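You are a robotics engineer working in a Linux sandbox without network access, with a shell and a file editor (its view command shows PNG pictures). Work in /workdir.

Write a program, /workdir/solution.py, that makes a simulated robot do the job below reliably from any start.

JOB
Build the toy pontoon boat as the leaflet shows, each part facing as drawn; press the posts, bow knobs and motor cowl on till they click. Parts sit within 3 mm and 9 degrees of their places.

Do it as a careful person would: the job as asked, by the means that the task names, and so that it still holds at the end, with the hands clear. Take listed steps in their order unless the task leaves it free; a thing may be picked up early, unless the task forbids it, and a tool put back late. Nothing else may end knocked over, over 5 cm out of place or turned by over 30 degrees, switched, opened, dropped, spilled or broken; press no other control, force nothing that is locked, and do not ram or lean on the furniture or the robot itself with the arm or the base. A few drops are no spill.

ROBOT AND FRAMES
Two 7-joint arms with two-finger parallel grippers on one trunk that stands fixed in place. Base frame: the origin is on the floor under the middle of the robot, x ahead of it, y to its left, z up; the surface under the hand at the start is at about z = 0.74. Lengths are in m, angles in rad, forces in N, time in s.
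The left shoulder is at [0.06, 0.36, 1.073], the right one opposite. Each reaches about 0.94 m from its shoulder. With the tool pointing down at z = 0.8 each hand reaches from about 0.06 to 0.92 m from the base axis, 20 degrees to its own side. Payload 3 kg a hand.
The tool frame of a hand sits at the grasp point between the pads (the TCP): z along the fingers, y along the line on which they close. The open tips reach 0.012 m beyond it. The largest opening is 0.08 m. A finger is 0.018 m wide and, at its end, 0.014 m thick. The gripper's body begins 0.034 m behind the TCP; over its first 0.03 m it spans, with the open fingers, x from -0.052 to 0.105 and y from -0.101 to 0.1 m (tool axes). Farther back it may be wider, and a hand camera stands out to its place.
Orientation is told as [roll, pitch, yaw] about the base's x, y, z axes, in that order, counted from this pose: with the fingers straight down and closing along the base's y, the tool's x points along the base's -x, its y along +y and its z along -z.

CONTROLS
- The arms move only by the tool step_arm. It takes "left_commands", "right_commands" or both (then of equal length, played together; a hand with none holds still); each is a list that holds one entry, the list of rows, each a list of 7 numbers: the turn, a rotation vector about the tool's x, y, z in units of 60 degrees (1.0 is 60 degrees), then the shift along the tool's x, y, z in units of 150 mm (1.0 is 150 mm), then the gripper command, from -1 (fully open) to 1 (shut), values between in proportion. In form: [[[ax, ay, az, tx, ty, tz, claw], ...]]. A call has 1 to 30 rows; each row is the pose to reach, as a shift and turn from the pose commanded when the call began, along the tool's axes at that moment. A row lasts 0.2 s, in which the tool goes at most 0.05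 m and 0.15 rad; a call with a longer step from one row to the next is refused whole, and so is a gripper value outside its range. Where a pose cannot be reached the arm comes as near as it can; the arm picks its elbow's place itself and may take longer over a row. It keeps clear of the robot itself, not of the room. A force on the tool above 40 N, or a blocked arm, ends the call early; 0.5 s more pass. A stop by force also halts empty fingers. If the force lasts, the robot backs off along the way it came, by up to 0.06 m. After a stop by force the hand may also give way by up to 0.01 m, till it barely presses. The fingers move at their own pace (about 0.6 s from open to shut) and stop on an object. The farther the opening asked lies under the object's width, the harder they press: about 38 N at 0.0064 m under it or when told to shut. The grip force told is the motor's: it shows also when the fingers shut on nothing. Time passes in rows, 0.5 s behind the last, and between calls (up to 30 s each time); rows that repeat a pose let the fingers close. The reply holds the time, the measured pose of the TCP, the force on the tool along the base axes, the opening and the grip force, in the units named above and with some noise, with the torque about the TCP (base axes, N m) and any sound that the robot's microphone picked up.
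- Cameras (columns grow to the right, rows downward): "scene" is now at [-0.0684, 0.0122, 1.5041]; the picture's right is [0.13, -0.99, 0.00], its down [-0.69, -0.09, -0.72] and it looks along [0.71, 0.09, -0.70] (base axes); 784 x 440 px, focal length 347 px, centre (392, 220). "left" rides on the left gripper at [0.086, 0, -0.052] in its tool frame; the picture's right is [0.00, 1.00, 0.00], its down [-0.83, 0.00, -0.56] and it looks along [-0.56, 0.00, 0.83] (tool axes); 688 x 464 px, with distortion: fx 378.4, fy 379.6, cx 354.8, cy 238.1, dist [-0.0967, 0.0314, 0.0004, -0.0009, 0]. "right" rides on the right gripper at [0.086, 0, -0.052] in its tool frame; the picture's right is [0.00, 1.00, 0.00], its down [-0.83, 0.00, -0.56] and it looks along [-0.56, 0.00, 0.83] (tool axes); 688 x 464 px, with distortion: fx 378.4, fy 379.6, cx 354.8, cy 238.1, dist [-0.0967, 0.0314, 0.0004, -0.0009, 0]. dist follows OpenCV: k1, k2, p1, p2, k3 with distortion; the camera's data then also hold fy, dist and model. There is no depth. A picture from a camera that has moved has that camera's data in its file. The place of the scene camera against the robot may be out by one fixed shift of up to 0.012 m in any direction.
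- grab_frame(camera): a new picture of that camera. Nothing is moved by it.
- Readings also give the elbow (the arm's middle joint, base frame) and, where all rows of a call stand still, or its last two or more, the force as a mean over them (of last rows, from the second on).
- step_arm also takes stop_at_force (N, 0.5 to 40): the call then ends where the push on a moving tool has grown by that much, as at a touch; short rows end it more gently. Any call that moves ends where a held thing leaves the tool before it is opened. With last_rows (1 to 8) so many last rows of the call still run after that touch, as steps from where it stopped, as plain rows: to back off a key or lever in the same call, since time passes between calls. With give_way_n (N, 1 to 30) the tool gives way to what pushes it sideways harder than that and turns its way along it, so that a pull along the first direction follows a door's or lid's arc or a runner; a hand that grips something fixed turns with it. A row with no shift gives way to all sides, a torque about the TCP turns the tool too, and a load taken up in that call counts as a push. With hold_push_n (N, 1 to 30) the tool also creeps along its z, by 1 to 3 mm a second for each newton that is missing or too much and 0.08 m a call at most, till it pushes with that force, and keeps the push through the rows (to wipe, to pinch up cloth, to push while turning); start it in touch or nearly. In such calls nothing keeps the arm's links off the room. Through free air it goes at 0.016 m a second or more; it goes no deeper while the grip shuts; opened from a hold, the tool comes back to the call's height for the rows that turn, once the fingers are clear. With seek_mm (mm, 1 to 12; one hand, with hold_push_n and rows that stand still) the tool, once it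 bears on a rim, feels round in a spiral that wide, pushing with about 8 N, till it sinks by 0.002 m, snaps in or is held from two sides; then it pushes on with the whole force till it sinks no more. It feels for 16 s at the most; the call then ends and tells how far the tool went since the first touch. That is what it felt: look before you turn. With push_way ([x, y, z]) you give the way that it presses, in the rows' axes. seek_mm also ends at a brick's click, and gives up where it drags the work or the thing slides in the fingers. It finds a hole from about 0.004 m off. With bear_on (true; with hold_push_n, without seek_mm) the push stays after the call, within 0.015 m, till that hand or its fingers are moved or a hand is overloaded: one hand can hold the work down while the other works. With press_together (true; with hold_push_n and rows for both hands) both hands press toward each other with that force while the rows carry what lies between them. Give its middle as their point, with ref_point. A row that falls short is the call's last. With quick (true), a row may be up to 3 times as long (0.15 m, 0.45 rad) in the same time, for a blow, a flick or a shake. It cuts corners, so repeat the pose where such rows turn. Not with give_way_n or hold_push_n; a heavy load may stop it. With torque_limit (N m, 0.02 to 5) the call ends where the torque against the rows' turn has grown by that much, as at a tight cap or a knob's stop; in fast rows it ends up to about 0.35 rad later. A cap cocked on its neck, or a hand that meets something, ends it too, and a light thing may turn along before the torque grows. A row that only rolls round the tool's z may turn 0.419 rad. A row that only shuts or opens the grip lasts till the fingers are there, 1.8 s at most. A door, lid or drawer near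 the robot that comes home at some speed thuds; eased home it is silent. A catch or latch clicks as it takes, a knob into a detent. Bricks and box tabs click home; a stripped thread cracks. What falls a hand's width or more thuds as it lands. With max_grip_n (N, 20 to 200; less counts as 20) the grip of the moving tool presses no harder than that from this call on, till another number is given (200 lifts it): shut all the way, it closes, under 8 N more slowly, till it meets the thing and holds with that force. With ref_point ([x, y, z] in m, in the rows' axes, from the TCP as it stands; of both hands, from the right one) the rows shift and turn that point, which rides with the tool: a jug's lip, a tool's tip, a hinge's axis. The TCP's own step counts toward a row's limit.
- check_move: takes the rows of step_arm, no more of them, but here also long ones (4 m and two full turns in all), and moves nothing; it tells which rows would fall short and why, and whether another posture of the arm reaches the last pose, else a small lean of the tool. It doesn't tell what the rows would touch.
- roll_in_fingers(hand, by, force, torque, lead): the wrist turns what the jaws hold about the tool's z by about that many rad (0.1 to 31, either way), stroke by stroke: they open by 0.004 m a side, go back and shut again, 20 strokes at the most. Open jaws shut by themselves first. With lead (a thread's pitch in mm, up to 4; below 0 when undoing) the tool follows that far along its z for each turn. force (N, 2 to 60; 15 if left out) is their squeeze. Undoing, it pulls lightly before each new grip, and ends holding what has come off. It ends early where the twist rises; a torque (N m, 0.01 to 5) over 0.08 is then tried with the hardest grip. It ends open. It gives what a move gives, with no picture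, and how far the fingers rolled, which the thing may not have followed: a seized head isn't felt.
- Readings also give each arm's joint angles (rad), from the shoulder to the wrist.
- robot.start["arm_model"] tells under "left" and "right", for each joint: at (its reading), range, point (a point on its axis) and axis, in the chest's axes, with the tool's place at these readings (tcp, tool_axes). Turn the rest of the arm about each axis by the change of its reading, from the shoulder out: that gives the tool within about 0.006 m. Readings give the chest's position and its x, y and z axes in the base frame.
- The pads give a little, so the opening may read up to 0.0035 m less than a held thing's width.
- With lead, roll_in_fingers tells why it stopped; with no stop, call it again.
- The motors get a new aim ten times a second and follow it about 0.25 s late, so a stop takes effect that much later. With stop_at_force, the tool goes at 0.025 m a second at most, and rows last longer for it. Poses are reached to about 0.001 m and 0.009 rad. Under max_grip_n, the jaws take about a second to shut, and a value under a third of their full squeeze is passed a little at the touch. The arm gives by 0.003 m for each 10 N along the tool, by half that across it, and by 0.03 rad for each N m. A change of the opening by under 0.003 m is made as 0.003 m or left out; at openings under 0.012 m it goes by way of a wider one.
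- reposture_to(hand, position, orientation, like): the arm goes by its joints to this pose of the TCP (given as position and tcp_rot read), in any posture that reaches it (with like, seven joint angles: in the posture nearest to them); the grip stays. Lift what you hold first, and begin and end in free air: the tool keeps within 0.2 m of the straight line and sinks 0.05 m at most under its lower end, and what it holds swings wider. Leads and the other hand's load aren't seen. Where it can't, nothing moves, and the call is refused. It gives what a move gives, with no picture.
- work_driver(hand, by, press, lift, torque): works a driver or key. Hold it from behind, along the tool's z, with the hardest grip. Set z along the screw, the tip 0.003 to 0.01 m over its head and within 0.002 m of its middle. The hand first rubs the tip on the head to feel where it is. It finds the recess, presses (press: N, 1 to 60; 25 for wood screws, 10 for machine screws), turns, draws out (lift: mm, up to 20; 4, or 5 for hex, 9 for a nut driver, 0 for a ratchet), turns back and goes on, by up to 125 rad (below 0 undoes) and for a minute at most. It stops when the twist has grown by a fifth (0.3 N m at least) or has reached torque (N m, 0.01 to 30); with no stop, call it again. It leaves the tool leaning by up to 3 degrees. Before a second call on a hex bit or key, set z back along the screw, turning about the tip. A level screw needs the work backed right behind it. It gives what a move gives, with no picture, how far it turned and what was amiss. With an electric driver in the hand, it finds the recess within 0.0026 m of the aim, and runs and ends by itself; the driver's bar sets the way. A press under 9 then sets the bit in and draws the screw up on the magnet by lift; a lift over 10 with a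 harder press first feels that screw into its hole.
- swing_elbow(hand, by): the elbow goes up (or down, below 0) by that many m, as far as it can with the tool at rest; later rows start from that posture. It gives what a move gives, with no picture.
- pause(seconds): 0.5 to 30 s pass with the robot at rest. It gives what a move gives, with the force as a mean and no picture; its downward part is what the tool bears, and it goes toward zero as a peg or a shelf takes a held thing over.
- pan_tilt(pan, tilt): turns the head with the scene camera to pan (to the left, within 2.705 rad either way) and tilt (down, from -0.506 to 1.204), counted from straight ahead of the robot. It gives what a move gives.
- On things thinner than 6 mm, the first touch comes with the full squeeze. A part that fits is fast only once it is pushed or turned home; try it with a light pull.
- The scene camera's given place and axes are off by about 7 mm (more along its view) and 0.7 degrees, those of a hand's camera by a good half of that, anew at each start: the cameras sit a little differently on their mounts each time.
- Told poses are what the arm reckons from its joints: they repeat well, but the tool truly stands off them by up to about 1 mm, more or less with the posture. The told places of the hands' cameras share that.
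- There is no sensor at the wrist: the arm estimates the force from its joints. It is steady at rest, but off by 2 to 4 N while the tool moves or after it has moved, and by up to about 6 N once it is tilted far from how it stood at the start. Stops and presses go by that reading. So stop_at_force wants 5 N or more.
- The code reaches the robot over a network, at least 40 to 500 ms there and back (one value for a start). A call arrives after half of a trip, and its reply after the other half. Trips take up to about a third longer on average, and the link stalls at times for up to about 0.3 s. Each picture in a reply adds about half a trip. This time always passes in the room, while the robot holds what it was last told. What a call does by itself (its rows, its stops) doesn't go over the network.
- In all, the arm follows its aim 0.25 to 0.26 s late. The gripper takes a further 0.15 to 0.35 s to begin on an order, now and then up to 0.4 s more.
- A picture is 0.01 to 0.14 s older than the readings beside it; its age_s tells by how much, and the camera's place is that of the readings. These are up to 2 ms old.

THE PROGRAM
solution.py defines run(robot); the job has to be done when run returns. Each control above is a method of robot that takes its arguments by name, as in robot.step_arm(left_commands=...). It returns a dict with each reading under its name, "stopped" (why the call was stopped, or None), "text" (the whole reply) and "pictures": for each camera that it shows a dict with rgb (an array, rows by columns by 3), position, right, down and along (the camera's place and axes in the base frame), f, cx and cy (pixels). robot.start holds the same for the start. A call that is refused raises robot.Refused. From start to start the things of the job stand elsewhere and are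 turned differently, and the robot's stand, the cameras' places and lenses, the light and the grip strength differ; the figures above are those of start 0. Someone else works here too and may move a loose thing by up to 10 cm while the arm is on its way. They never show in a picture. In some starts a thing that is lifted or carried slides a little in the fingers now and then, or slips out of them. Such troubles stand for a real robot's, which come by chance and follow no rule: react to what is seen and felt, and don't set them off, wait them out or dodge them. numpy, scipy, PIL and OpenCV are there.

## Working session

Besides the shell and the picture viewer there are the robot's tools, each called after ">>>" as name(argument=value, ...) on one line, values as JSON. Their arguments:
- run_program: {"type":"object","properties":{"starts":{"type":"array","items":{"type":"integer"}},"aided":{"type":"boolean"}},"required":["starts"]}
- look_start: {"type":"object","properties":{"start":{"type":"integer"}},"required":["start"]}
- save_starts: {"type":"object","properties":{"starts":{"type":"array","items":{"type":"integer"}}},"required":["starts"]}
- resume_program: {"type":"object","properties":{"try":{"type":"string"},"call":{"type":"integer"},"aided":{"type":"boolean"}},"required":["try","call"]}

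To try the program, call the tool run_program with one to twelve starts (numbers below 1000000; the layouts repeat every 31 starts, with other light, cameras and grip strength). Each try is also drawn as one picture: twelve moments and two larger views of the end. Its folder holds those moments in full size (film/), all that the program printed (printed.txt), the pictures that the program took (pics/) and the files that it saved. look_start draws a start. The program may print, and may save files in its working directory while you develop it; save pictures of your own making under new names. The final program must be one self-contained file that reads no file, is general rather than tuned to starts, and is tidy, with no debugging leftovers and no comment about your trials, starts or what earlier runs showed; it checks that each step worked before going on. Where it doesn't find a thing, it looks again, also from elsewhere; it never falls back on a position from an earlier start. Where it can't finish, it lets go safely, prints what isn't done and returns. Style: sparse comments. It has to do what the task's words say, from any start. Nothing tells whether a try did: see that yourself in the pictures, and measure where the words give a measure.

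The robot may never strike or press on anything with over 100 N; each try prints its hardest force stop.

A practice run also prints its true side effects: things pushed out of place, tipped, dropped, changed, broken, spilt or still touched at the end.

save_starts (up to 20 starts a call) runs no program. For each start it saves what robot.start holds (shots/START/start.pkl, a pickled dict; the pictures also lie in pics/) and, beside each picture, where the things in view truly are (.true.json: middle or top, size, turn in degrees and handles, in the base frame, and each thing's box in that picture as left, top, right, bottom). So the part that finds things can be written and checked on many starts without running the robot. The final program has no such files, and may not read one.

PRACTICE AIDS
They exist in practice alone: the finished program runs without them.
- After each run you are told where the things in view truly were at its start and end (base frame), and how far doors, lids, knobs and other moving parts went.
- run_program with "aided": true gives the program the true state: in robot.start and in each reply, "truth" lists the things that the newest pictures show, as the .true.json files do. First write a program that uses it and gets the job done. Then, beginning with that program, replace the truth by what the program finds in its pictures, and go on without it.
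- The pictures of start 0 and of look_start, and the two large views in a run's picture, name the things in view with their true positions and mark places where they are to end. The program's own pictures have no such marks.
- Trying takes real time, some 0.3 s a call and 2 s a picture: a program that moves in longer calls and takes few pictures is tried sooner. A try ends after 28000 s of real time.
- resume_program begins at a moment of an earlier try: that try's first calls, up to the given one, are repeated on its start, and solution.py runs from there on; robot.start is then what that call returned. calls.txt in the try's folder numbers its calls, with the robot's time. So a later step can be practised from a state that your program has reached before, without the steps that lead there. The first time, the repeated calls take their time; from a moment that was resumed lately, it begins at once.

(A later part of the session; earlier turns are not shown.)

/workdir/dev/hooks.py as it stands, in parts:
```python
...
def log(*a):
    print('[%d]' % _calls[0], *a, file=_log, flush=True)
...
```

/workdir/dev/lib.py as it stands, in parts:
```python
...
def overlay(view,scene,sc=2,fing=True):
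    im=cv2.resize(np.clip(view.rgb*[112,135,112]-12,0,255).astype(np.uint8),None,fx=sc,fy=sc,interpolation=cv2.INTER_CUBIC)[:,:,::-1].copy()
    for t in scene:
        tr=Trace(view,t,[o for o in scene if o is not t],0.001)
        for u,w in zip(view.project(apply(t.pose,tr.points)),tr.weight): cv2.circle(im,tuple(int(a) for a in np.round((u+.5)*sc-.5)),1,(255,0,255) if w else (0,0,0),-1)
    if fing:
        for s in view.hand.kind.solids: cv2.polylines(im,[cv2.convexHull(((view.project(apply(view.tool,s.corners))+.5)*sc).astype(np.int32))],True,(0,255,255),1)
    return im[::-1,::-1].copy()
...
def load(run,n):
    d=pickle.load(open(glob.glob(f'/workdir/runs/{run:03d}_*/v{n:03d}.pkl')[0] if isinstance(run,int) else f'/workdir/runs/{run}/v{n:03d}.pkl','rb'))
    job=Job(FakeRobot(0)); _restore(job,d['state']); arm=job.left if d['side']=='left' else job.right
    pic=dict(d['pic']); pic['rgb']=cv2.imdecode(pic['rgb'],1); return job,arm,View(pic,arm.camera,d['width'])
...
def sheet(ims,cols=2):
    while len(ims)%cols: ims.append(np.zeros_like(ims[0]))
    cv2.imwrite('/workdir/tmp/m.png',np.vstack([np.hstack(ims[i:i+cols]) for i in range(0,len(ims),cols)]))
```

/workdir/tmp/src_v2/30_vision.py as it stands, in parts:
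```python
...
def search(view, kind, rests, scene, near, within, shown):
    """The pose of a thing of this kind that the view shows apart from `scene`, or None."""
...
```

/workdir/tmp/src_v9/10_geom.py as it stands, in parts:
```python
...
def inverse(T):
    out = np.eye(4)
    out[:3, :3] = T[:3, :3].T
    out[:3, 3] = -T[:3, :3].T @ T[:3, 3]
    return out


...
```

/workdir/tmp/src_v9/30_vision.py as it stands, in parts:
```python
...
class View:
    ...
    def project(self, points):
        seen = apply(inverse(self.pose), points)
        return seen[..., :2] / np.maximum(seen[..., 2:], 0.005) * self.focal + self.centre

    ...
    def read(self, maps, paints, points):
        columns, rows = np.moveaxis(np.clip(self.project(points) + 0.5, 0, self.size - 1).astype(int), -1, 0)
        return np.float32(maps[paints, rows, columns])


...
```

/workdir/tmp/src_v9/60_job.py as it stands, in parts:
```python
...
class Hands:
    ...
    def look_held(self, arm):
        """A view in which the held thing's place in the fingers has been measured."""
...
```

```bash
cd /workdir && cat src/55_plan.py dev/hooks.py dev/b.sh dev/l.sh dev/resume.sh dev/t_held.py dev/lib.py
```

```text
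# ---------------------------------------------------------------- the leaflet's steps, and how the parts are held

Grip = namedtuple("Grip", "pose width cost play", defaults=(0.005,))
Hold = namedtuple("Hold", "place yaw width cost slides rise play by_tips", defaults=(0, (), 0, 5, ()))
Plan = namedtuple("Plan", "cost arm grip opening goal")
NO_PLAN = Plan(np.inf, None, None, None, None)


class Step:
    """A part's seat on the boat: x runs to the bow, y to port.

    The pins meet the part `entry` above its seat, and it is let go of `drop` above it.
    """

    def __init__(self, kind, x, y, z, carrier, yaw=0, entry=9, drop=0, clicks=False):
        self.kind, self.carrier, self.entry, self.drop, self.clicks = kind, carrier, entry / 1000, drop / 1000, clicks
        self.seat = pose(np.array([x, y, z]) / 1000, yaw * DEG * Z)


DECK = 47
STEPS = [
    Step(MIDDLE_PLANK, 0, 0, 38, HULL),
    Step(GREEN_PLANK, 0, -50, 38, HULL, entry=18, drop=7), Step(RED_PLANK, 0, 50, 38, HULL, entry=18, drop=7),
    Step(COOLER, -80, 0, DECK, MIDDLE_PLANK), Step(TABLE, 58, 0, DECK, MIDDLE_PLANK),
    Step(BENCH, -60, 52, DECK, RED_PLANK), Step(BENCH, 58, 52, DECK, RED_PLANK),
    Step(BENCH, 58, -52, DECK, GREEN_PLANK, yaw=180),
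    Step(CHAIR, -79, -48, DECK, GREEN_PLANK), Step(CONSOLE, -34, -48, DECK, GREEN_PLANK),
    Step(OUTBOARD, -163, 0, 12, HULL),
    Step(GREEN_KNOB, 113, -58, DECK, HULL, clicks=True), Step(RED_KNOB, 113, 58, DECK, HULL, clicks=True),
    Step(COWL, -163, 0, 59, OUTBOARD, clicks=True),
    *[Step(POST, x, y, DECK, HULL, clicks=True) for x in BEAMS[:2] for y in both(58)],
    Step(CANOPY, -60, 0, DECK + 75.3, POST)]

# The TCP's place, the tool's yaw (None for any), the width there, and how far the hand may slide and rise.
BY_EDGES = Hold((0, 0, 15), 0, 49, slides=(15, 30, 50))
HOLDS = {
    HULL: [Hold((-7, 0, 38), 90, 18, slides=(12,))],
    MIDDLE_PLANK: [BY_EDGES, Hold((-80, 0, 22), 90, 7.8, 1.8)],
    RED_PLANK: [BY_EDGES, Hold((38, 2, 22), 90, 6, 2.2)],
    GREEN_PLANK: [BY_EDGES, Hold((-34, 2, 22), 90, 7.8, 1.8)],
    COOLER: [Hold((0, 0, 19), 0, 23, 0, (9,), 6), Hold((0, 0, 19), 90, 33, 0.1, (6,), 6)],
    TABLE: [Hold((0, 0, 28), None, 32, rise=5), Hold((0, 0, 5), None, 22, 1, rise=3)],
    BENCH: [Hold((0, 12.5, 31), 0, 9, 0, (15,)), Hold((0, 0, 16), 0, 34, 0.5), Hold((0, 0, 15), 90, 66, 0.8, (9,))],
    CHAIR: [Hold((-3, 0, 17), 0, 26), Hold((-8.5, 0, 35), 90, 7, 0.6, (6,))],
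    CONSOLE: [Hold((0, 0, 25), 0, 32, 0, (5,), 6), Hold((-1.5, 0, 27), 90, 25, 1, (7,), 5)],
    OUTBOARD: [Hold((0, 0, 43), None, 30, rise=5)],
    COWL: [Hold((0, 0, 16), None, 30.8, rise=3)],
    RED_KNOB: [Hold((0, 0, 16), None, 14.8, rise=2)], GREEN_KNOB: [Hold((0, 0, 16), None, 14.8, rise=2)],
    POST: [Hold((0, 0, z), None, 13.2, (65 - z) / 50) for z in (65, 42, 15)],
    CANOPY: [Hold((0, 0, 20), 0, 24)]}
FURNITURE = (COOLER, TABLE, BENCH, CHAIR, CONSOLE)


def proper_holds(thing, up):
    """The holds that keep a thing in a known pose, each with a line on which the fingers may close."""
    for hold in HOLDS[thing.base]:
        for yaw in np.arange(0, 360, 15) if hold.yaw is None else (hold.yaw, hold.yaw + 180):
            closing = pose(turn=yaw * DEG * Z)[:3, 1]
            if abs(closing @ up) < (0.15 if hold.yaw is None else 0.65):
                yield hold, closing


def any_holds(thing, up, step=15):
    """The proper holds, and rough ones across a thing at any yaw, in which it may turn."""
    yield from proper_holds(thing, up)
    middle, first = 1000 * thing.kind.middle, unit(np.cross(up, X if abs(up[0]) < 0.7 else Y))
    corners = 1000 * thing.kind.corners - middle
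    for yaw in np.arange(0, 360, step):
        closing = apply(pose(turn=yaw * DEG * up), first)
        across, length = corners @ closing, np.ptp(corners @ np.cross(up, closing))
        width, slides = np.ptp(across), np.arange(length / 2 - 20, 10, -22)
        if width < 68:
            place = middle + closing * (across.max() - width / 2)
            yield Hold(place, None, width, 1.5 + width / 30, slides, 3, width - 4, by_tips=(8, 16)), closing


def square_holds(thing, up):
    """The holds in which the fingers meet a thing's sides squarely, so that it can be turned over in them."""
    return any_holds(thing, up, 90)


def grips(thing, up, most_lean, holds):
    """The ways to hold a thing from above, as poses of the tool; both they and `up` are in the thing's frame."""
    found, floor = [], (thing.kind.corners @ up).min()
    for hold, closing in holds(thing, up):
        point, ahead = np.array(hold.place) / 1000, unit(np.cross(up, closing))
        frame = pose(point)
        frame[:3, :3] = np.column_stack([ahead, closing, np.cross(ahead, closing)])
        awkward = hold.cost + 4 * abs(closing @ up) + sum(0.4 * (closing @ other > 0.8) for other in thing.tried)
        for lean in np.arange(-most_lean, most_lean + 1, 10) * DEG:
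            lift = max(0, 1000 * (floor - point @ up) + 14) + 12 * np.cos(lean) + 9 * abs(np.sin(lean)) - 12
            short = [-np.sign(lean) * slide for slide in hold.by_tips if abs(lean) > 35 * DEG]
            for slide, rise in itertools.product([0, *hold.slides, *np.negative(hold.slides), *short], {0, hold.rise}):
                cost = awkward + 2 * abs(lean) + 0.003 * abs(slide) / thing.kind.radius + rise / 15
                found.append(Grip(frame @ pose((slide * X - (lift + rise) * Z) / 1000, lean * Y),
                                  hold.width / 1000, cost, hold.play / 1000))
    return [grip for grip in found
            if up[2] > 0.97 or gap(hand_boxes(grip.width + 0.004)[0], grip.pose, thing.kind.skin[0], 0.001) > 0]


def rising(thing):
    """Poses, with their costs, in which to let go of a thing so that it comes to stand, or nearer to that."""
    if thing.upright:
        return [(np.eye(4), 0)]
    return [(shifted(thing.kind.grounded(turned(rest, tilt * axis)), drop * Z), 3 * (1 - rest[2, 2]) + 6 * tilt + 250 * drop)
            for rest, tipping in thing.kind.rests if rest[2, 2] > thing.pose[2, 2] + 0.3 or rest[2, 2] > 0.99
            for tilt in np.arange(0, 0.7 * tipping, 5 * DEG) for axis in ((X, -X, Y, -Y) if tilt else (X,))
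            for drop in np.arange(0, min(0.025, (tipping - 8 * DEG) / 12), 0.006)]


def lying(thing):
    """The pose in which a thing is laid down as it is."""
    rest = thing.kind.resting(thing.pose)
    return [(shifted(rest, -apply(rest, thing.kind.middle) * (1, 1, 0) - LEVEL * Z), 0)]


def clears_table(tool, opening):
    fingers, body = hand_boxes(opening)
    return abs(tool[2, 1]) < 0.65 and tool[2, 2] < 0.02 and height(body, tool) > 0.004 and height(fingers, tool) > 0.0005


def righting_grips(thing):
    """The grips by which a thing that lies on the table can be brought nearer to standing, the best first."""
    rest, stances, found = thing.kind.resting(thing.pose), sorted(rising(thing), key=lambda stance: stance[1]), []
    for grip in grips(thing, rest[2, :3], 50, square_holds):
        if clears_table(rest @ grip.pose, grip.width):
            found += itertools.islice((grip._replace(cost=grip.cost + cost) for stance, cost in stances
                                       if clears_table(shifted(stance, LEVEL * Z) @ grip.pose, grip.width)), 1)
    return sorted(found, key=lambda grip: grip.cost)


def access(arm, thing, place, grip, points, care=1.0):
    """The cost of having the hand about a thing that rests at `place`, and the opening to use there."""
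    tool = place @ grip.pose
    if not clears_table(tool, grip.width):
        return np.inf, None
    fingers, body = hand_boxes(grip.width)
    cost = max(arm.strain(tool), arm.strain(shifted(tool, 0.09 * Z)))
    if cost == np.inf:
        return cost, None
    ups = [shifted(tool, up * Z) for up in (0, 0.02, 0.045, 0.08)]
    room = min(height(body, tool), gap(body, grip.pose, thing.kind.corners), *(gap(body, up, points) for up in ups))
    if room < 0.004 * care:
        return np.inf, None
    points = points[points[:, 2] > LEVEL + height(fingers, tool) - 0.0005]
    opening = min(WIDE, grip.width + np.clip(min(gap(fingers, up, points) for up in ups), 0.004, 0.016))
    slack = min((opening - grip.width) / 2, *(gap(hand_boxes(opening)[0], up, points) for up in ups))
    if slack < 0.0015 * care:
        return np.inf, None
    return cost + max(0, 1 - room / 0.015) + 3 * max(0, 1 - slack / 0.006) ** 2, opening


def ways_to_take(arms, thing, place, others, most_lean=50, holds=proper_holds):
    """Plans, as yet without a goal, to pick up a thing that stands at `place`; the cheapest first."""
    points, ways = cloud(others, place), []
    for arm, grip in itertools.product(arms, grips(thing, place[2, :3], most_lean, holds)):
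        cost, opening = access(arm, thing, place, grip, points)
        if cost < np.inf:
            ways.append(Plan(grip.cost + cost, arm, grip, opening, None))
    return sorted(ways, key=lambda way: way.cost)


def likeness_of(way):
    """What tells ways of taking a round thing apart."""
    return way.arm.side, *way.grip.pose[2].round(4)


def plan_move(ways, thing, goals, others, onward=lambda goal: 0):
    """The cheapest of the ways that leads to one of the goals. These come in the order of their own costs."""
    best = NO_PLAN
    if not thing.kind.period and thing.upright:
        alike = itertools.groupby(sorted(ways, key=likeness_of), likeness_of)
        ways = sorted((next(group) for _, group in alike), key=lambda way: way.cost)
    usable = {}
    for goal, extra in goals:
        if not ways or ways[0].cost + extra > best.cost - 0.05:
            break
        stance, found = tuple(goal[2].round(4)), best
        if stance not in usable:
            usable[stance] = [way for way in ways if clears_table(goal @ way.grip.pose, way.grip.width)]
        points = cloud(others, goal) if usable[stance] else None
        for way in usable[stance]:
            if way.cost + extra < found.cost:
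                cost = way.cost + extra + access(way.arm, thing, goal, way.grip, points)[0]
                if cost < found.cost - 0.05:
                    found = way._replace(cost=cost, goal=goal)
        if found is not best:
            best = min(best, found._replace(cost=found.cost + onward(goal)), key=lambda plan: plan.cost)
    return best


# ---- dev hooks
import pickle, time as _time, traceback
np.set_printoptions(precision=2, suppress=True, linewidth=200)
_n, _calls, _log = [0], [0], open('log.txt', 'w')
def log(*a):
    print('[%d]' % _calls[0], *a, file=_log, flush=True)
def _vs(v): return 'sh%.2f c%.2f p%.2f e%.2f f%.2f' % (v.shown, v.colour, v.worst_paint, v.edges, v.fringe) + ('' if v.fits else ' BAD')
class _Robot:
    def __init__(s, r): s.r, s.start, s.Refused = r, r.start, r.Refused
    def __getattr__(s, name):
        def call(**kw):
            _calls[0] += 1
            out = getattr(s.r, name)(**kw); s.last = out
            extra = [l for l in out['text'].split('\n') if (':' not in l[:24] or 'sound' in l or 'heard' in l) and 'joints allow' not in l and not l.startswith('stopped')]
            if name != 'grab_frame' and (extra or out['stopped']): log('   ', name, (out['stopped'] or '')[:70], *([out['left_width'], out['right_width'], out['left_position'], out['right_position']] if 'left the tool' in (out['stopped'] or '') else []), extra)
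            return out
        return call
def _state(job):
    w = job.world
    return dict(things=[(t.base.name, t.pose, [(k.name, s) for k, s in t.pieces] if isinstance(t, Stack) else None, t.stand and (t.stand[0] is w.rack, t.stand[1]), t.lost) for t in w.things], bare=np.packbits(w.bare),
                arms=[(a.camera.error, a.camera.calibrated, a.pose, a.opening, a.offset, a.grip and tuple(a.grip), w.things.index(a.held) if a.held else None) for a in job.arms], hues=[list(a.camera.hues) for a in job.arms], active=job.active and job.active.side, call=_calls[0])
def _restore(job, st):
    w = job.world; kinds = {k.name: k for k in globals().values() if isinstance(k, Kind)}; w.things = []
    for name, p, pieces, stand, *flags in st['things']:
        t = {'leaflet': w.leaflet, 'hull': w.boat, 'post rack': w.rack}.get(name) or Thing(kinds[name])
        t.pose = p; w.things.append(t)
        if pieces: t.arrange([(kinds[k], next((x.seat for x in STEPS if np.allclose(x.seat, s)), s)) for k, s in pieces], t.kind.period if len(pieces) == len(t.pieces) else 2 * np.pi)
        t.stand = None if stand is None else (w.rack if stand[0] else w.boat, stand[1]) if isinstance(stand, tuple) else (w.rack, stand); t.lost = bool(flags and flags[0])
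    w.bare = np.unpackbits(st['bare'])[:w.bare.size].reshape(w.bare.shape) > 0
    for a, (e, c, p, o, off, g, h) in zip(job.arms, st['arms']):
        a.camera.error, a.camera.calibrated, a.pose, a.opening, a.offset, a.grip, a.held = e, c, p, o, off, g if not isinstance(g, tuple) else Grip(*g), None if h is None else w.things[h]
        if a.side == st['active']: job.active = a
    for a, h in zip(job.arms, st.get('hues', [[(-.15, -.15)]] * 2)): a.camera.hues = list(h)
    _calls[0] = st['call']
_job = [None]
def _wrap(cls, name, before=None, after=None):
    orig = getattr(cls, name)
    def f(self, *a, **k):
        if before: before(self, *a, **k)
        out = orig(self, *a, **k)
        if after: after(out, self, *a, **k)
        return out
    setattr(cls, name, f)
def _after_view(v, arm):
    _n[0] += 1; pic = dict(arm.robot.last['pictures'][arm.side]); pic['rgb'] = cv2.imencode('.png', pic['rgb'])[1]
    pickle.dump(dict(pic=pic, side=arm.side, width=float(arm.read('width')), state=_state(_job[0])), open('v%03d.pkl' % _n[0], 'wb'))
    log('view', _n[0], arm.side, (v.tool[:3, 3] * 1e3).round(1), 'q', arm.read('joint angles'), 'w %.1f' % (1e3 * arm.read('width')), 'cpu %.0f' % _time.process_time())
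_wrap(Arm, 'view', after=_after_view)
_wrap(World, 'take_in', after=lambda o, w, v: log('   known', len(w.known()), 'traces', len(v.camera.traces), v.camera.error[:3, 3] * 1e3, turn_of(v.camera.error) / DEG))
def _pl(job, thing, plan):
    lean = np.linalg.norm(lean_of(thing.pose @ plan.grip.pose)) / DEG
    log('pick', thing.kind.name, plan.arm.side, 'at', (thing.pose[:3, 3] * 1e3).round(), 'yaw %.0f' % (yaw_of(thing.pose) / DEG), 'cost %.2f lean %.0f open %.0f' % (plan.cost, lean, plan.opening * 1e3), 'grip', plan.grip.pose[:3, 3] * 1e3, *(('ROUGH',) if plan.goal is None else ('to', (plan.goal[:3, 3] * 1e3).round(), '%.0f' % (yaw_of(plan.goal) / DEG), plan.goal[2, :3] if plan.goal[2, 2] < .999 else '', 'rough' if plan.grip.play > .005 else '')))
_wrap(Job, 'pick', _pl, lambda o, job, thing, plan: log('   picked', o, 'w %.1f' % (1e3 * plan.arm.read('width')), plan.arm.read('ft_force')))
_g, _s, _z = [None], [None, None], [0]
def _bh(job, arm): _g[0] = arm.grip.pose
def _ah(v, job, arm):
    h, v.hand = v.hand, Thing(v.hand.pieces[0][0], v.tool)
    d = inverse(arm.grip.pose) @ _g[0]; vd = Verdict(v, arm.held, job.world.known(arm.held)); v.hand = h
    log('   in hand moved', d[:3, 3] * 1e3, turn_of(d) / DEG, _vs(vd))
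_wrap(Job, 'look_held', _bh, _ah)
def _at(seat, job, views, step):
    view = views[-1]; _s[0] = seat; _s[1] = view
    held = next((a.held for a in job.arms if a.held), None); vd = Verdict(view, job.world.boat, job.world.known(job.world.boat))
    log('   seat', seat[:3, 3] * 1e3, '%.2f' % (yaw_of(seat) / DEG), 'local', (seat - job.world.boat.pose @ step.seat)[:2, 3] * 1e3, _vs(vd))
_wrap(Job, 'seat_in', after=_at)
_wrap(Job, 'hunt', lambda job, t: log('HUNT', t.kind.name))
_wrap(World, 'rummage', after=lambda o, w, views, t: log('   rummaged', _n[0], w.things.index(t), t.kind.name, o, (t.middle * 1e3).round(), t.pose[2, :3], ' '.join('%.2f/%.2f' % (v.colour, v.edges) for v in (Verdict(view, t, w.known(t)) for view in views))))
def _bm(job, step):
    i = next(i for i, s in enumerate(STEPS) if s is step); log('STEP', i, step.kind.name)
    pickle.dump(_state(job), open('s%02d.pkl' % i, 'wb'))
_wrap(Job, 'mount', _bm)
_wrap(Job, 'line_up', after=lambda o, *a: _z.__setitem__(0, o[2, 3]))
_wrap(Arm, 'push_down', after=lambda o, arm, by, force, step: log('   push %d N to %.1f' % (force, 1e3 * (o - _z[0])), arm.clicked))
_wrap(Arm, 'take', after=lambda o, arm, t, g: o and log('   took off by', (inverse(g.pose) @ arm.grip.pose)[:3, 3] * 1e3, 'z %.1f' % (t.pose[2, 3] * 1e3)))
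_wrap(Arm, 'straighten', lambda arm: log('   park', arm.side, arm.read('joint angles')), lambda o, arm: log('   parked', arm.read('joint angles'), arm.read('position')))
def _ac(o, job, step, t, *a):
    off = inverse(_s[0]) @ t.pose; log('   check', o, off[:3, 3] * 1e3, turn_of(off) / DEG, _vs(Verdict(_s[1], t, job.world.known(t))))
_wrap(Job, 'seated', after=_ac)
_wrap(Job, 'review', after=lambda o, job: log('REVIEW', [s.kind.name for s in job.todo if s.kind in FURNITURE]))
_wrap(Trouble, '__init__', lambda t, *a: log('TROUBLE', *a))
_wrap(Job, 'obstacle', after=lambda o, job, t, f: log('   obstacle', o[0].kind.name, (o[0].middle * 1e3).round()))
_wrap(Job, '__init__', after=lambda o, job, r: _job.__setitem__(0, job))
_run = run
def run(robot):
    try: _run(_Robot(robot))
    except Exception: log(traceback.format_exc()); print(traceback.format_exc()[-900:])
#!/bin/bash
# b.sh NNN : the notable lines of a batch
for d in /workdir/runs/$1_*; do r=$(basename $d); echo "== $r hops $(grep -c 'push 10 N to \([5-9]\|[12][0-9]\)\.' $d/log.txt)"; /workdir/dev/l.sh $r 150 | grep -v "check True\|push 10 N to\|STEP\|\] pick \|push 26.*True\|REVIEW \[\]\|in hand\|left the tool" | head -${2:-14}; done
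#!/bin/bash
# l.sh RUNDIR : short log
grep -v " view \|  seat \|picked True\|as muc \[\]$\|as much \[\]$\|as mu \[\]$\|took off\|  park\|known\|heard: snap" /workdir/runs/$1*/log.txt -h | awk '!/in hand/ || /BAD/' | cut -c1-${2:-140}
#!/bin/bash
# resume.sh RUN FILE(sNN|vNNN) [steps]: builds solution.py that goes on from that saved state; prints the call number
cd /workdir
python3 - "$@" <<'PY'
import sys,pickle
run,f=sys.argv[1:3]; n=int(sys.argv[3]) if len(sys.argv)>3 else 99
d=pickle.load(open(f'runs/{run}/{f}.pkl','rb')); st=d.get('state',d); s=int(run.split('start')[1])
open('tmp/resume.py','w').write(f'''

_first = pickle.load(open('/workdir/shots/0/start.pkl', 'rb'))
_init = Arm.__init__
def _init2(arm, robot, side):
    robot.start = {{**{{k: v for k, v in _first.items() if k != 'pictures'}}, **robot.start}}; now = robot.start[side + '_joint angles']
    _init(arm, robot, side); robot.start = {{**robot.start, side + '_joint angles': _first[side + '_joint angles']}}
Arm.__init__ = _init2
def _build(job):
    d = pickle.load(open('/workdir/runs/{run}/{f}.pkl', 'rb')); _restore(job, d.get('state', d))
    for _ in range({n}):
        if job.todo: job.insist(job.mount, job.todo[0])
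Job.build = _build
''')
print('call',st['call'])
PY
./build.sh dev/hooks.py tmp/resume.py
# t_held.py RUN:VIEW ... replays look_held
exec(open('/workdir/dev/lib.py').read())
for a in sys.argv[1:]:
    run,n=a.split(':'); job,arm,v=load(run,int(n)); arm.view=lambda:v; arm.held.pose=v.tool@inverse(arm.grip.pose); g=arm.grip.pose
    try: job.look_held(arm); d=inverse(arm.grip.pose)@g; print(a,arm.held.kind.name,(d[:3,3]*1e3).round(1),(turn_of(d)/DEG).round(0))
    except Trouble as e: print(a,'TROUBLE',e)
import pickle,glob,json,time,sys
for _f in sorted(glob.glob('/workdir/src/*.py')): exec(compile(open(_f).read(),_f,'exec'))
np.set_printoptions(precision=3,suppress=True,linewidth=200)
KN={'boat hull':HULL,'middle plank':MIDDLE_PLANK,'red edged plank':RED_PLANK,'green edged plank':GREEN_PLANK,'toy bench':BENCH,'helm console':CONSOLE,'helm chair':CHAIR,'toy table':TABLE,'toy cooler':COOLER,'toy outboard':OUTBOARD,'boat canopy':CANOPY,'motor cowl':COWL,'red bow knob':RED_KNOB,'green bow knob':GREEN_KNOB}
def overlay(view,scene,sc=2,fing=True):
    im=cv2.resize(np.clip(view.rgb*[112,135,112]-12,0,255).astype(np.uint8),None,fx=sc,fy=sc,interpolation=cv2.INTER_CUBIC)[:,:,::-1].copy()
    for t in scene:
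        tr=Trace(view,t,[o for o in scene if o is not t],0.001)
        for u,w in zip(view.project(apply(t.pose,tr.points)),tr.weight): cv2.circle(im,tuple(int(a) for a in np.round((u+.5)*sc-.5)),1,(255,0,255) if w else (0,0,0),-1)
    if fing:
        for s in view.hand.kind.solids: cv2.polylines(im,[cv2.convexHull(((view.project(apply(view.tool,s.corners))+.5)*sc).astype(np.int32))],True,(0,255,255),1)
    return im[::-1,::-1].copy()
def truth(s): return json.load(open(f'/workdir/shots/{s%31}/pics/000_scene.true.json'))['things']
def loadview(f,cams):
    d=pickle.load(open(f,'rb')); return View(d['pic'],cams[d['side']],d['width']),d
def errs(w,s):
    out=[]
    for t in w.known():
        k=HULL if t is w.boat else t.kind; c=[a for a in truth(s) if KN[a['name']] is k]
        if c:
            a=min(c,key=lambda a:np.linalg.norm(t.pose[:2,3]-a['centre'][:2])); e=(t.pose[:2,3]-a['centre'][:2])*1e3; dy=wrap(yaw_of(t.pose)-a['yaw']*DEG,k.period)/DEG if k.period else 0
            out.append(f'{k.name[:9]} {e[0]:.1f},{e[1]:.1f},{dy:.0f}')
        else: out.append(f'{t.kind.name} {t.pose[:2,3]} {yaw_of(t.pose)/DEG:.0f}')
    return ' | '.join(out)
class FakeRobot:
    def __init__(s,n=0): s.start=pickle.load(open(f'/workdir/shots/{n}/start.pkl','rb'))
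def loadworld(s):
    d=pickle.load(open(f'/workdir/tmp/world{s}.pkl','rb')); w=World(); w.bare=d['bare']
    for t,p in zip(w.things,d['poses']): t.pose=pose((*p[:2,3],LEVEL),yaw_of(p)*Z)
    return w
def topview(w,extra=(),sc=600):
    im=np.full((int(.75*sc),int(1.65*sc),3),40,np.uint8); px=lambda P:np.column_stack([(1.0-P[:,1])*sc,(1.15-P[:,0])*sc]).astype(np.int32)
    im[cv2.resize(w.bare.astype(np.uint8)[::-1,::-1],im.shape[1::-1],interpolation=cv2.INTER_NEAREST)>0]=(70,90,70)
    for t in w.known():
        for s_,p in zip(t.kind.solids,t.kind.paints): cv2.fillConvexPoly(im,cv2.convexHull(px(apply(t.pose,s_.corners))),np.clip(COLOURS[p]*[112,135,112],0,255)[::-1].tolist())
    for k,T in extra: cv2.polylines(im,[cv2.convexHull(px(apply(T,k.corners)))],True,(255,0,255),1)
    for y in(.36,-.36): cv2.circle(im,tuple(px(np.array([[.06,y,0]]))[0].tolist()),int(.8*sc),(0,255,255),1)
    return im
_h=open('/workdir/dev/hooks.py').read(); _calls=[0]; exec(_h[_h.index('def _restore'):_h.index('_job = [None]')])
def load(run,n):
    d=pickle.load(open(glob.glob(f'/workdir/runs/{run:03d}_*/v{n:03d}.pkl')[0] if isinstance(run,int) else f'/workdir/runs/{run}/v{n:03d}.pkl','rb'))
    job=Job(FakeRobot(0)); _restore(job,d['state']); arm=job.left if d['side']=='left' else job.right
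    pic=dict(d['pic']); pic['rgb']=cv2.imdecode(pic['rgb'],1); return job,arm,View(pic,arm.camera,d['width'])
def vs(v): return 'sh%.2f c%.2f p%.2f e%.2f f%.2f s%.2f %s'%(v.shown,v.colour,v.worst_paint,v.edges,v.fringe,v.score,v.good)
def sheet(ims,cols=2):
    while len(ims)%cols: ims.append(np.zeros_like(ims[0]))
    cv2.imwrite('/workdir/tmp/m.png',np.vstack([np.hstack(ims[i:i+cols]) for i in range(0,len(ims),cols)]))
```

```bash
cd /workdir && awk '/STEP 9 /,/STEP 10 /' runs/037_start64/log.txt | cut -c1-170 | head -90
```

```text
[413] STEP 9 helm console
[413] pick helm console right at [ 849. -107.  740.] yaw -78 cost 2.66 lean 20 open 41 grip [-1.5   0.   29.35] to [710. -30. 740.] 30  
[414]    park left [ 0.27 -0.13 -0.76  2.29 -0.1   0.94 -0.43]
[415]    parked [-0.01 -0.1  -0.48  2.29 -0.04  0.94 -0.47] [0.5  0.6  1.03]
[417] view 95 right [ 848.6 -105.4  859.8] q [ 0.4   1.01 -0.12  1.16  0.09  0.62  0.07] w 41.3 cpu 214
[422] view 96 right [ 848.8 -105.5  805.2] q [ 0.39  1.12 -0.11  1.11  0.1   0.56  0.07] w 41.3 cpu 214
[426]    took off by [0.17 0.   0.29] z 739.3
[427]    picked True w 25.0 [ 2.4  0.8 -1.5]
[430] view 97 right [709.2 -32.1 834.2] q [ 0.02  0.95  0.51  1.37 -0.08  0.95 -1.68] w 25.0 cpu 215
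[430]    in hand moved [-0.21 -0.05 -0.12] [-0.14  0.02  0.27] sh0.82 c0.93 p0.61 e0.88 f0.91
[435] pick helm console left at [710. -30. 740.] yaw 30 cost 0.11 lean 0 open 48 grip [ 0.  0. 25.] to [630. 190. 786.] -35  
[436]    park right [-0.52 -0.09  0.02  2.29  0.    0.94 -0.5 ]
[436]    parked [-0.52 -0.09  0.02  2.29  0.    0.94 -0.5 ] [ 0.5  -0.6   1.03]
[438] view 98 left [709.4 -29.9 853.1] q [ 0.58  0.93 -0.05  1.21  0.05  1.01  1.04] w 48.0 cpu 218
[443] view 99 left [709.2 -29.7 800.3] q [ 0.57  1.01 -0.05  1.21  0.05  0.92  1.04] w 48.0 cpu 219
[446]    took off by [-0.18  0.   -0.26] z 739.1
[447]    picked True w 32.2 [-0.3 -0.8 -1.4]
[448]     step_arm stopped in row 4 (left hand): the held thing left the tool; the comman 0.0 0.0331 [0.709, -0.0297, 0.8543] [0.5005, -0.6001, 1.0299] []
[448] TROUBLE the helm console has slipped out
[449] STEP 9 helm console
[449] HUNT helm console
[451] view 100 left [708.7 -29.7 921.6] q [ 0.31  0.86  0.36  1.2  -0.3   1.13 -1.24] w 79.9 cpu 219
[453] view 101 left [706.7 -29.5 921.4] q [ 0.54  0.82  0.01  1.22 -0.01  1.1   0.73] w 79.9 cpu 220
[456] view 102 left [708.1 -31.2 921.2] q [ 0.12  0.94  0.67  1.19 -0.58  1.19 -3.22] w 79.9 cpu 220
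[456]    rummaged 102 4 helm console True [710. -30. 763.] [0. 0. 1.] 0.87/0.89 0.87/0.55 0.87/0.93
[456] pick helm console left at [711. -29. 740.] yaw 40 cost 0.11 lean 0 open 48 grip [ 0.  0. 25.] to [630. 193. 786.] -35  
[458] view 103 left [710.9 -28.3 855.1] q [ 0.28  0.96  0.4   1.21 -0.38  1.03 -1.73] w 48.0 cpu 229
[463] view 104 left [710.9 -29.2 800.2] q [ 0.29  1.06  0.38  1.18 -0.4   0.97 -1.72] w 48.0 cpu 230
[468]    took off by [ 0.32  0.   -0.06] z 739.5
[469]    picked True w 31.9 [ 1.  -0.2 -0.3]
[471] view 105 left [629.5 192.7 848.7] q [-0.36  0.58  0.66  2.04 -0.55  0.7  -3.1 ] w 31.9 cpu 230
[471]    in hand moved [-0.08  0.12  0.63] [ 0.1  -0.2  -0.31] sh0.81 c0.75 p0.54 e0.84 f0.58
[471]    seat [630.7  189.57 786.94] -34.74 local [-0.25  0.16] sh0.45 c0.83 p0.74 e0.81 f0.95
[473] view 106 left [630.7 189.8 851.2] q [-0.36  0.58  0.67  2.03 -0.54  0.71 -3.1 ] w 31.9 cpu 231
[473]    in hand moved [-0.06  0.04  0.03] [-0.    0.01  0.06] sh0.81 c0.73 p0.48 e0.81 f0.70
[473]    seat [630.56 189.57 787.04] -34.72 local [-0.23  0.15] sh0.47 c0.83 p0.76 e0.76 f0.95
[475] view 107 left [631.3 189.1 825.8] q [-0.34  0.63  0.63  2.02 -0.58  0.67 -3.09] w 31.9 cpu 232
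[475]    in hand moved [ 0.02 -1.51 -0.  ] [ 0.05 -0.03 -0.  ] sh0.81 c0.71 p0.49 e0.69 f0.35
[475]    seat [630.5  189.61 787.02] -34.62 local [-0.34  0.08] sh0.39 c0.81 p0.69 e0.75 f0.90
[478]     step_arm stopped in row 11 (left hand): the force on the tool changed by as muc []
[478]    push 10 N to 8.4 False
[480] view 108 left [630.  188.2 851.3] q [-0.36  0.58  0.67  2.03 -0.55  0.71 -3.1 ] w 31.9 cpu 235
[480]    in hand moved [ 0.06  1.37 -0.05] [-0.   -0.03  0.08] sh0.81 c0.74 p0.49 e0.86 f0.74
[480]    seat [630.73 189.55 787.01] -34.68 local [-0.23  0.18] sh0.48 c0.83 p0.77 e0.78 f0.92
[482] view 109 left [631.  188.6 826.2] q [-0.34  0.63  0.63  2.02 -0.58  0.67 -3.08] w 31.9 cpu 236
[482]    in hand moved [-0.   -1.72  0.01] [ 0.06 -0.05  0.08] sh0.81 c0.68 p0.48 e0.68 f0.33
[482]    seat [630.84 189.52 787.13] -34.65 local [-0.2   0.18] sh0.39 c0.82 p0.70 e0.78 f0.91
[486]     step_arm stopped in row 10 (left hand): the force on the tool changed by as muc []
[486]    push 10 N to 8.8 False
[488] view 110 left [630.6 187.5 851.3] q [-0.36  0.58  0.67  2.03 -0.55  0.71 -3.1 ] w 31.9 cpu 238
[488]    in hand moved [ 0.08  1.69 -0.09] [-0.02 -0.    0.08] sh0.80 c0.75 p0.50 e0.85 f0.75
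[488]    seat [630.58 189.57 787.18] -34.68 local [-0.21  0.19] sh0.48 c0.83 p0.75 e0.77 f0.91
[490] view 111 left [630.6 189.6 825.9] q [-0.34  0.63  0.63  2.02 -0.59  0.67 -3.06] w 31.9 cpu 239
[490]    in hand moved [-0.01 -1.44  0.04] [ 0.09 -0.02 -0.1 ] sh0.81 c0.71 p0.44 e0.68 f0.28
[490]    seat [630.74 189.51 787.25] -34.66 local [-0.22  0.18] sh0.39 c0.81 p0.71 e0.78 f1.00
[493]     step_arm stopped in row 10 (left hand): the force on the tool changed by as muc []
[493]    push 10 N to 8.9 False
[495] view 112 left [630.1 188.1 851.7] q [-0.37  0.58  0.67  2.03 -0.55  0.71 -3.09] w 31.9 cpu 242
[495]    in hand moved [ 0.11  1.46 -0.14] [-0.02 -0.06  0.13] sh0.80 c0.76 p0.49 e0.85 f0.76
[495]    seat [630.59 189.19 787.28] -34.67 local [-0.22  0.18] sh0.48 c0.84 p0.77 e0.78 f0.96
[497] view 113 left [631.2 188.9 825. ] q [-0.34  0.64  0.63  2.02 -0.59  0.67 -3.07] w 31.9 cpu 242
[497]    in hand moved [ 0.04 -1.31  0.  ] [ 0.04 -0.04  0.11] sh0.80 c0.71 p0.45 e0.69 f0.40
[497]    seat [630.7  189.12 787.08] -34.64 local [-0.21  0.16] sh0.39 c0.80 p0.72 e0.80 f1.00
[501]     step_arm stopped in row 10 (left hand): the force on the tool changed by as muc []
[501]    push 10 N to 8.2 False
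[503] view 114 left [630. 188. 852.] q [-0.37  0.58  0.68  2.03 -0.55  0.71 -3.09] w 31.9 cpu 245
[503]    in hand moved [ 0.1   1.28 -0.13] [-0.03 -0.07 -0.  ] sh0.79 c0.74 p0.46 e0.86 f0.77
[503]    seat [630.77 189.41 786.94] -34.69 local [-0.23  0.19] sh0.48 c0.84 p0.77 e0.79 f0.91
[505] view 115 left [631.  188.9 825. ] q [-0.34  0.63  0.63  2.02 -0.6   0.66 -3.06] w 31.9 cpu 246
[505]    in hand moved [-0.06 -1.57  0.07] [ 0.06 -0.1  -0.14] sh0.80 c0.67 p0.48 e0.69 f0.44
[505]    seat [630.82 189.39 786.99] -34.65 local [-0.23  0.18] sh0.39 c0.81 p0.69 e0.81 f1.00
[509]     step_arm stopped in row 10 (left hand): the force on the tool changed by as muc []
[509]    push 10 N to 8.7 False
[511] view 116 left [629.8 188.5 851.1] q [-0.38  0.58  0.68  2.04 -0.55  0.7  -3.1 ] w 31.9 cpu 248
[511]    in hand moved [ 0.14  1.59 -0.12] [-0.02 -0.07  0.07] sh0.80 c0.74 p0.44 e0.86 f0.79
[511]    seat [630.69 189.39 787.14] -34.70 local [-0.19  0.15] sh0.47 c0.83 p0.77 e0.77 f0.98
[513] view 117 left [630.5 188.5 825.3] q [-0.34  0.63  0.64  2.02 -0.6   0.66 -3.06] w 31.9 cpu 249
[513]    in hand moved [ 3.15 -0.04 -7.45] [  0.05 -20.76  -0.15] sh0.70 c0.66 p0.41 e0.94 f0.47
[513]    seat [630.64 189.5  786.94] -34.54 local [-0.35  0.12] sh0.41 c0.79 p0.71 e0.76 f0.89
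[515] view 118 left [630.9 190.5 822.6] q [-0.35  0.6   0.51  2.21 -0.8   0.1  -2.93] w 31.9 cpu 252
[515]    in hand moved [ 0.02  0.03 -0.17] [-0.15 -0.11  0.34] sh0.70 c0.81 p0.58 e0.93 f0.26
[515]    seat [630.83 189.68 786.6 ] -34.67 local [-0.22  0.15] sh0.43 c0.85 p0.46 e0.71 f0.92
[519]     step_arm stopped in row 7 (left hand): the force on the tool changed by as much []
[519]    push 10 N to 18.8 False
[519] TROUBLE the helm console doesn't go onto its pins
[522]     step_arm stopped in row 9 (left hand): the force on the tool changed by as much []
[522]    push 7 N to -37.9 False
[525] STEP 9 helm console
[525] HUNT helm console
[527] view 119 left [692.7 -20.5 920.9] q [ 0.32  0.78  0.31  1.33 -0.24  1.07 -1.26] w 79.9 cpu 255
```

```bash
cd /workdir && cat > dev/t_y.py <<'E'
import re,glob,numpy as np,collections
# distribution of in-hand moves per kind
D=collections.defaultdict(list)
for f in sorted(glob.glob('/workdir/runs/03[3-7]_*/log.txt')):
    kind=None;first=True;cum=0
    for l in open(f):
        m=re.search(r'\] pick (.*) (left|right) at',l)
        if m: kind=m.group(1);cum=0;n=0;rough='rough' in l.lower()
        m=re.search(r'in hand moved \[(.*?)\] \[(.*?)\] sh\S+ c\S+ p\S+ e(\S+)',l)
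        if m and not rough:
            d=np.array(m.group(1).split(),float);cum+=d[1];n+=1
            D[kind].append((cum,d[1],float(m.group(3)),n))
for k,v in D.items():
    v=np.array(v); a=v[v[:,3]==1]; b=v[v[:,3]==2]
    print('%-18s n%4d  first y %.2f+-%.2f  second cum y %.2f+-%.2f  step %.2f max %.2f  e %.2f min %.2f'%(k,len(a),a[:,0].mean(),a[:,0].std(),b[:,0].mean(),b[:,0].std(),b[:,1].std(),abs(b[:,1]).max(),np.median(v[:,2]),v[:,2].min()))
E
timeout 100 python3 dev/t_y.py
```

```text
canopy             n  49  first y 0.11+-0.26  second cum y 0.12+-0.28  step 0.04 max 0.10  e 0.92 min 0.77/workdir/dev/t_y.py:15: RuntimeWarning: Mean of empty slice.
  print('%-18s n%4d  first y %.2f+-%.2f  second cum y %.2f+-%.2f  step %.2f max %.2f  e %.2f min %.2f'%(k,len(a),a[:,0].mean(),a[:,0].std(),b[:,0].mean(),b[:,0].std(),b[:,1].std(),abs(b[:,1]).max(),np.median(v[:,2]),v[:,2].min()))
numpy/_core/_methods.py:144: RuntimeWarning: invalid value encountered in scalar divide
  ret = ret.dtype.type(ret / rcount)
numpy/_core/_methods.py:222: RuntimeWarning: Degrees of freedom <= 0 for slice
  ret = _var(a, axis=axis, dtype=dtype, out=out, ddof=ddof,
numpy/_core/_methods.py:180: RuntimeWarning: invalid value encountered in divide
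  arrmean = um.true_divide(arrmean, div, out=arrmean,
numpy/_core/_methods.py:214: RuntimeWarning: invalid value encountered in scalar divide
  ret = ret.dtype.type(ret / rcount)
Traceback (most recent call last):
  File "/workdir/dev/t_y.py", line 15, in <module>
    print('%-18s n%4d  first y %.2f+-%.2f  second cum y %.2f+-%.2f  step %.2f max %.2f  e %.2f min %.2f'%(k,len(a),a[:,0].mean(),a[:,0].std(),b[:,0].mean(),b[:,0].std(),b[:,1].std(),abs(b[:,1]).max(),np.median(v[:,2]),v[:,2].min()))
                                                                                                                                                                                      ~~~~~~~~~~~~~~~^^
ValueError: zero-size array to reduction operation maximum which has no identity
```

```bash
cd /workdir && cat > tmp/a.py <<'E'
exec(open('/workdir/dev/lib.py').read())
ims=[]
for n,m in ((106,107),(107,108),(117,118),(118,119)):
    job,arm,v=load('037_start64',n)
    t=arm.held; t.pose=v.tool@inverse(arm.grip.pose)
    arm.view=lambda:v; hand=v.hand; job.look_held(arm); v.hand=hand
    im=overlay(v,[t],3,False); c=v.project(t.middle); c=((v.size-1-c)*3).astype(int)
    ims.append(im[max(0,c[1]-250):max(0,c[1]-250)+500,c[0]-300:c[0]+300])
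sheet(ims,2)
E
timeout 200 python3 tmp/a.py; sed -i 's/a=v\[v\[:,3\]==1\]; b=v\[v\[:,3\]==2\]/a=v[v[:,3]==1]; b=v[v[:,3]==2]\n    if not len(b): continue/' dev/t_y.py; timeout 100 python3 dev/t_y.py
```

```text
canopy             n  49  first y 0.11+-0.26  second cum y 0.12+-0.28  step 0.04 max 0.10  e 0.92 min 0.77
middle plank       n  27  first y 0.13+-0.23  second cum y 0.16+-0.26  step 0.07 max 0.29  e 0.97 min 0.81
green edged plank  n  24  first y 0.02+-0.27  second cum y 0.05+-0.27  step 0.03 max 0.08  e 0.97 min 0.94
red edged plank    n  24  first y 0.17+-0.24  second cum y 0.17+-0.24  step 0.02 max 0.06  e 0.99 min 0.96
cooler             n  49  first y 0.11+-0.19  second cum y 0.14+-0.23  step 0.03 max 0.09  e 0.98 min 0.81
toy table          n  33  first y 0.12+-0.20  second cum y 0.13+-0.20  step 0.06 max 0.19  e 0.95 min 0.85
bench              n 117  first y 0.11+-0.25  second cum y 0.18+-0.24  step 0.05 max 0.21  e 0.96 min 0.68
helm chair         n  40  first y 0.11+-0.17  second cum y 0.10+-0.20  step 0.05 max 0.14  e 0.94 min 0.91
helm console       n  55  first y 0.09+-0.17  second cum y 0.10+-0.21  step 0.07 max 0.21  e 0.94 min 0.65
outboard           n  48  first y 0.09+-0.18  second cum y 0.12+-0.23  step 0.02 max 0.08  e 0.85 min 0.74
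green bow knob     n  28  first y 0.15+-0.19  second cum y 0.12+-0.22  step 0.18 max 0.69  e 0.91 min 0.69
red bow knob       n  28  first y 0.13+-0.22  second cum y 0.12+-0.26  step 0.08 max 0.19  e 0.92 min 0.86
motor cowl         n  42  first y 0.11+-0.19  second cum y 0.14+-0.21  step 0.05 max 0.17  e 0.92 min 0.63
post               n  95  first y 0.10+-0.22  second cum y 0.11+-0.23  step 0.03 max 0.10  e 0.97 min 0.76
```

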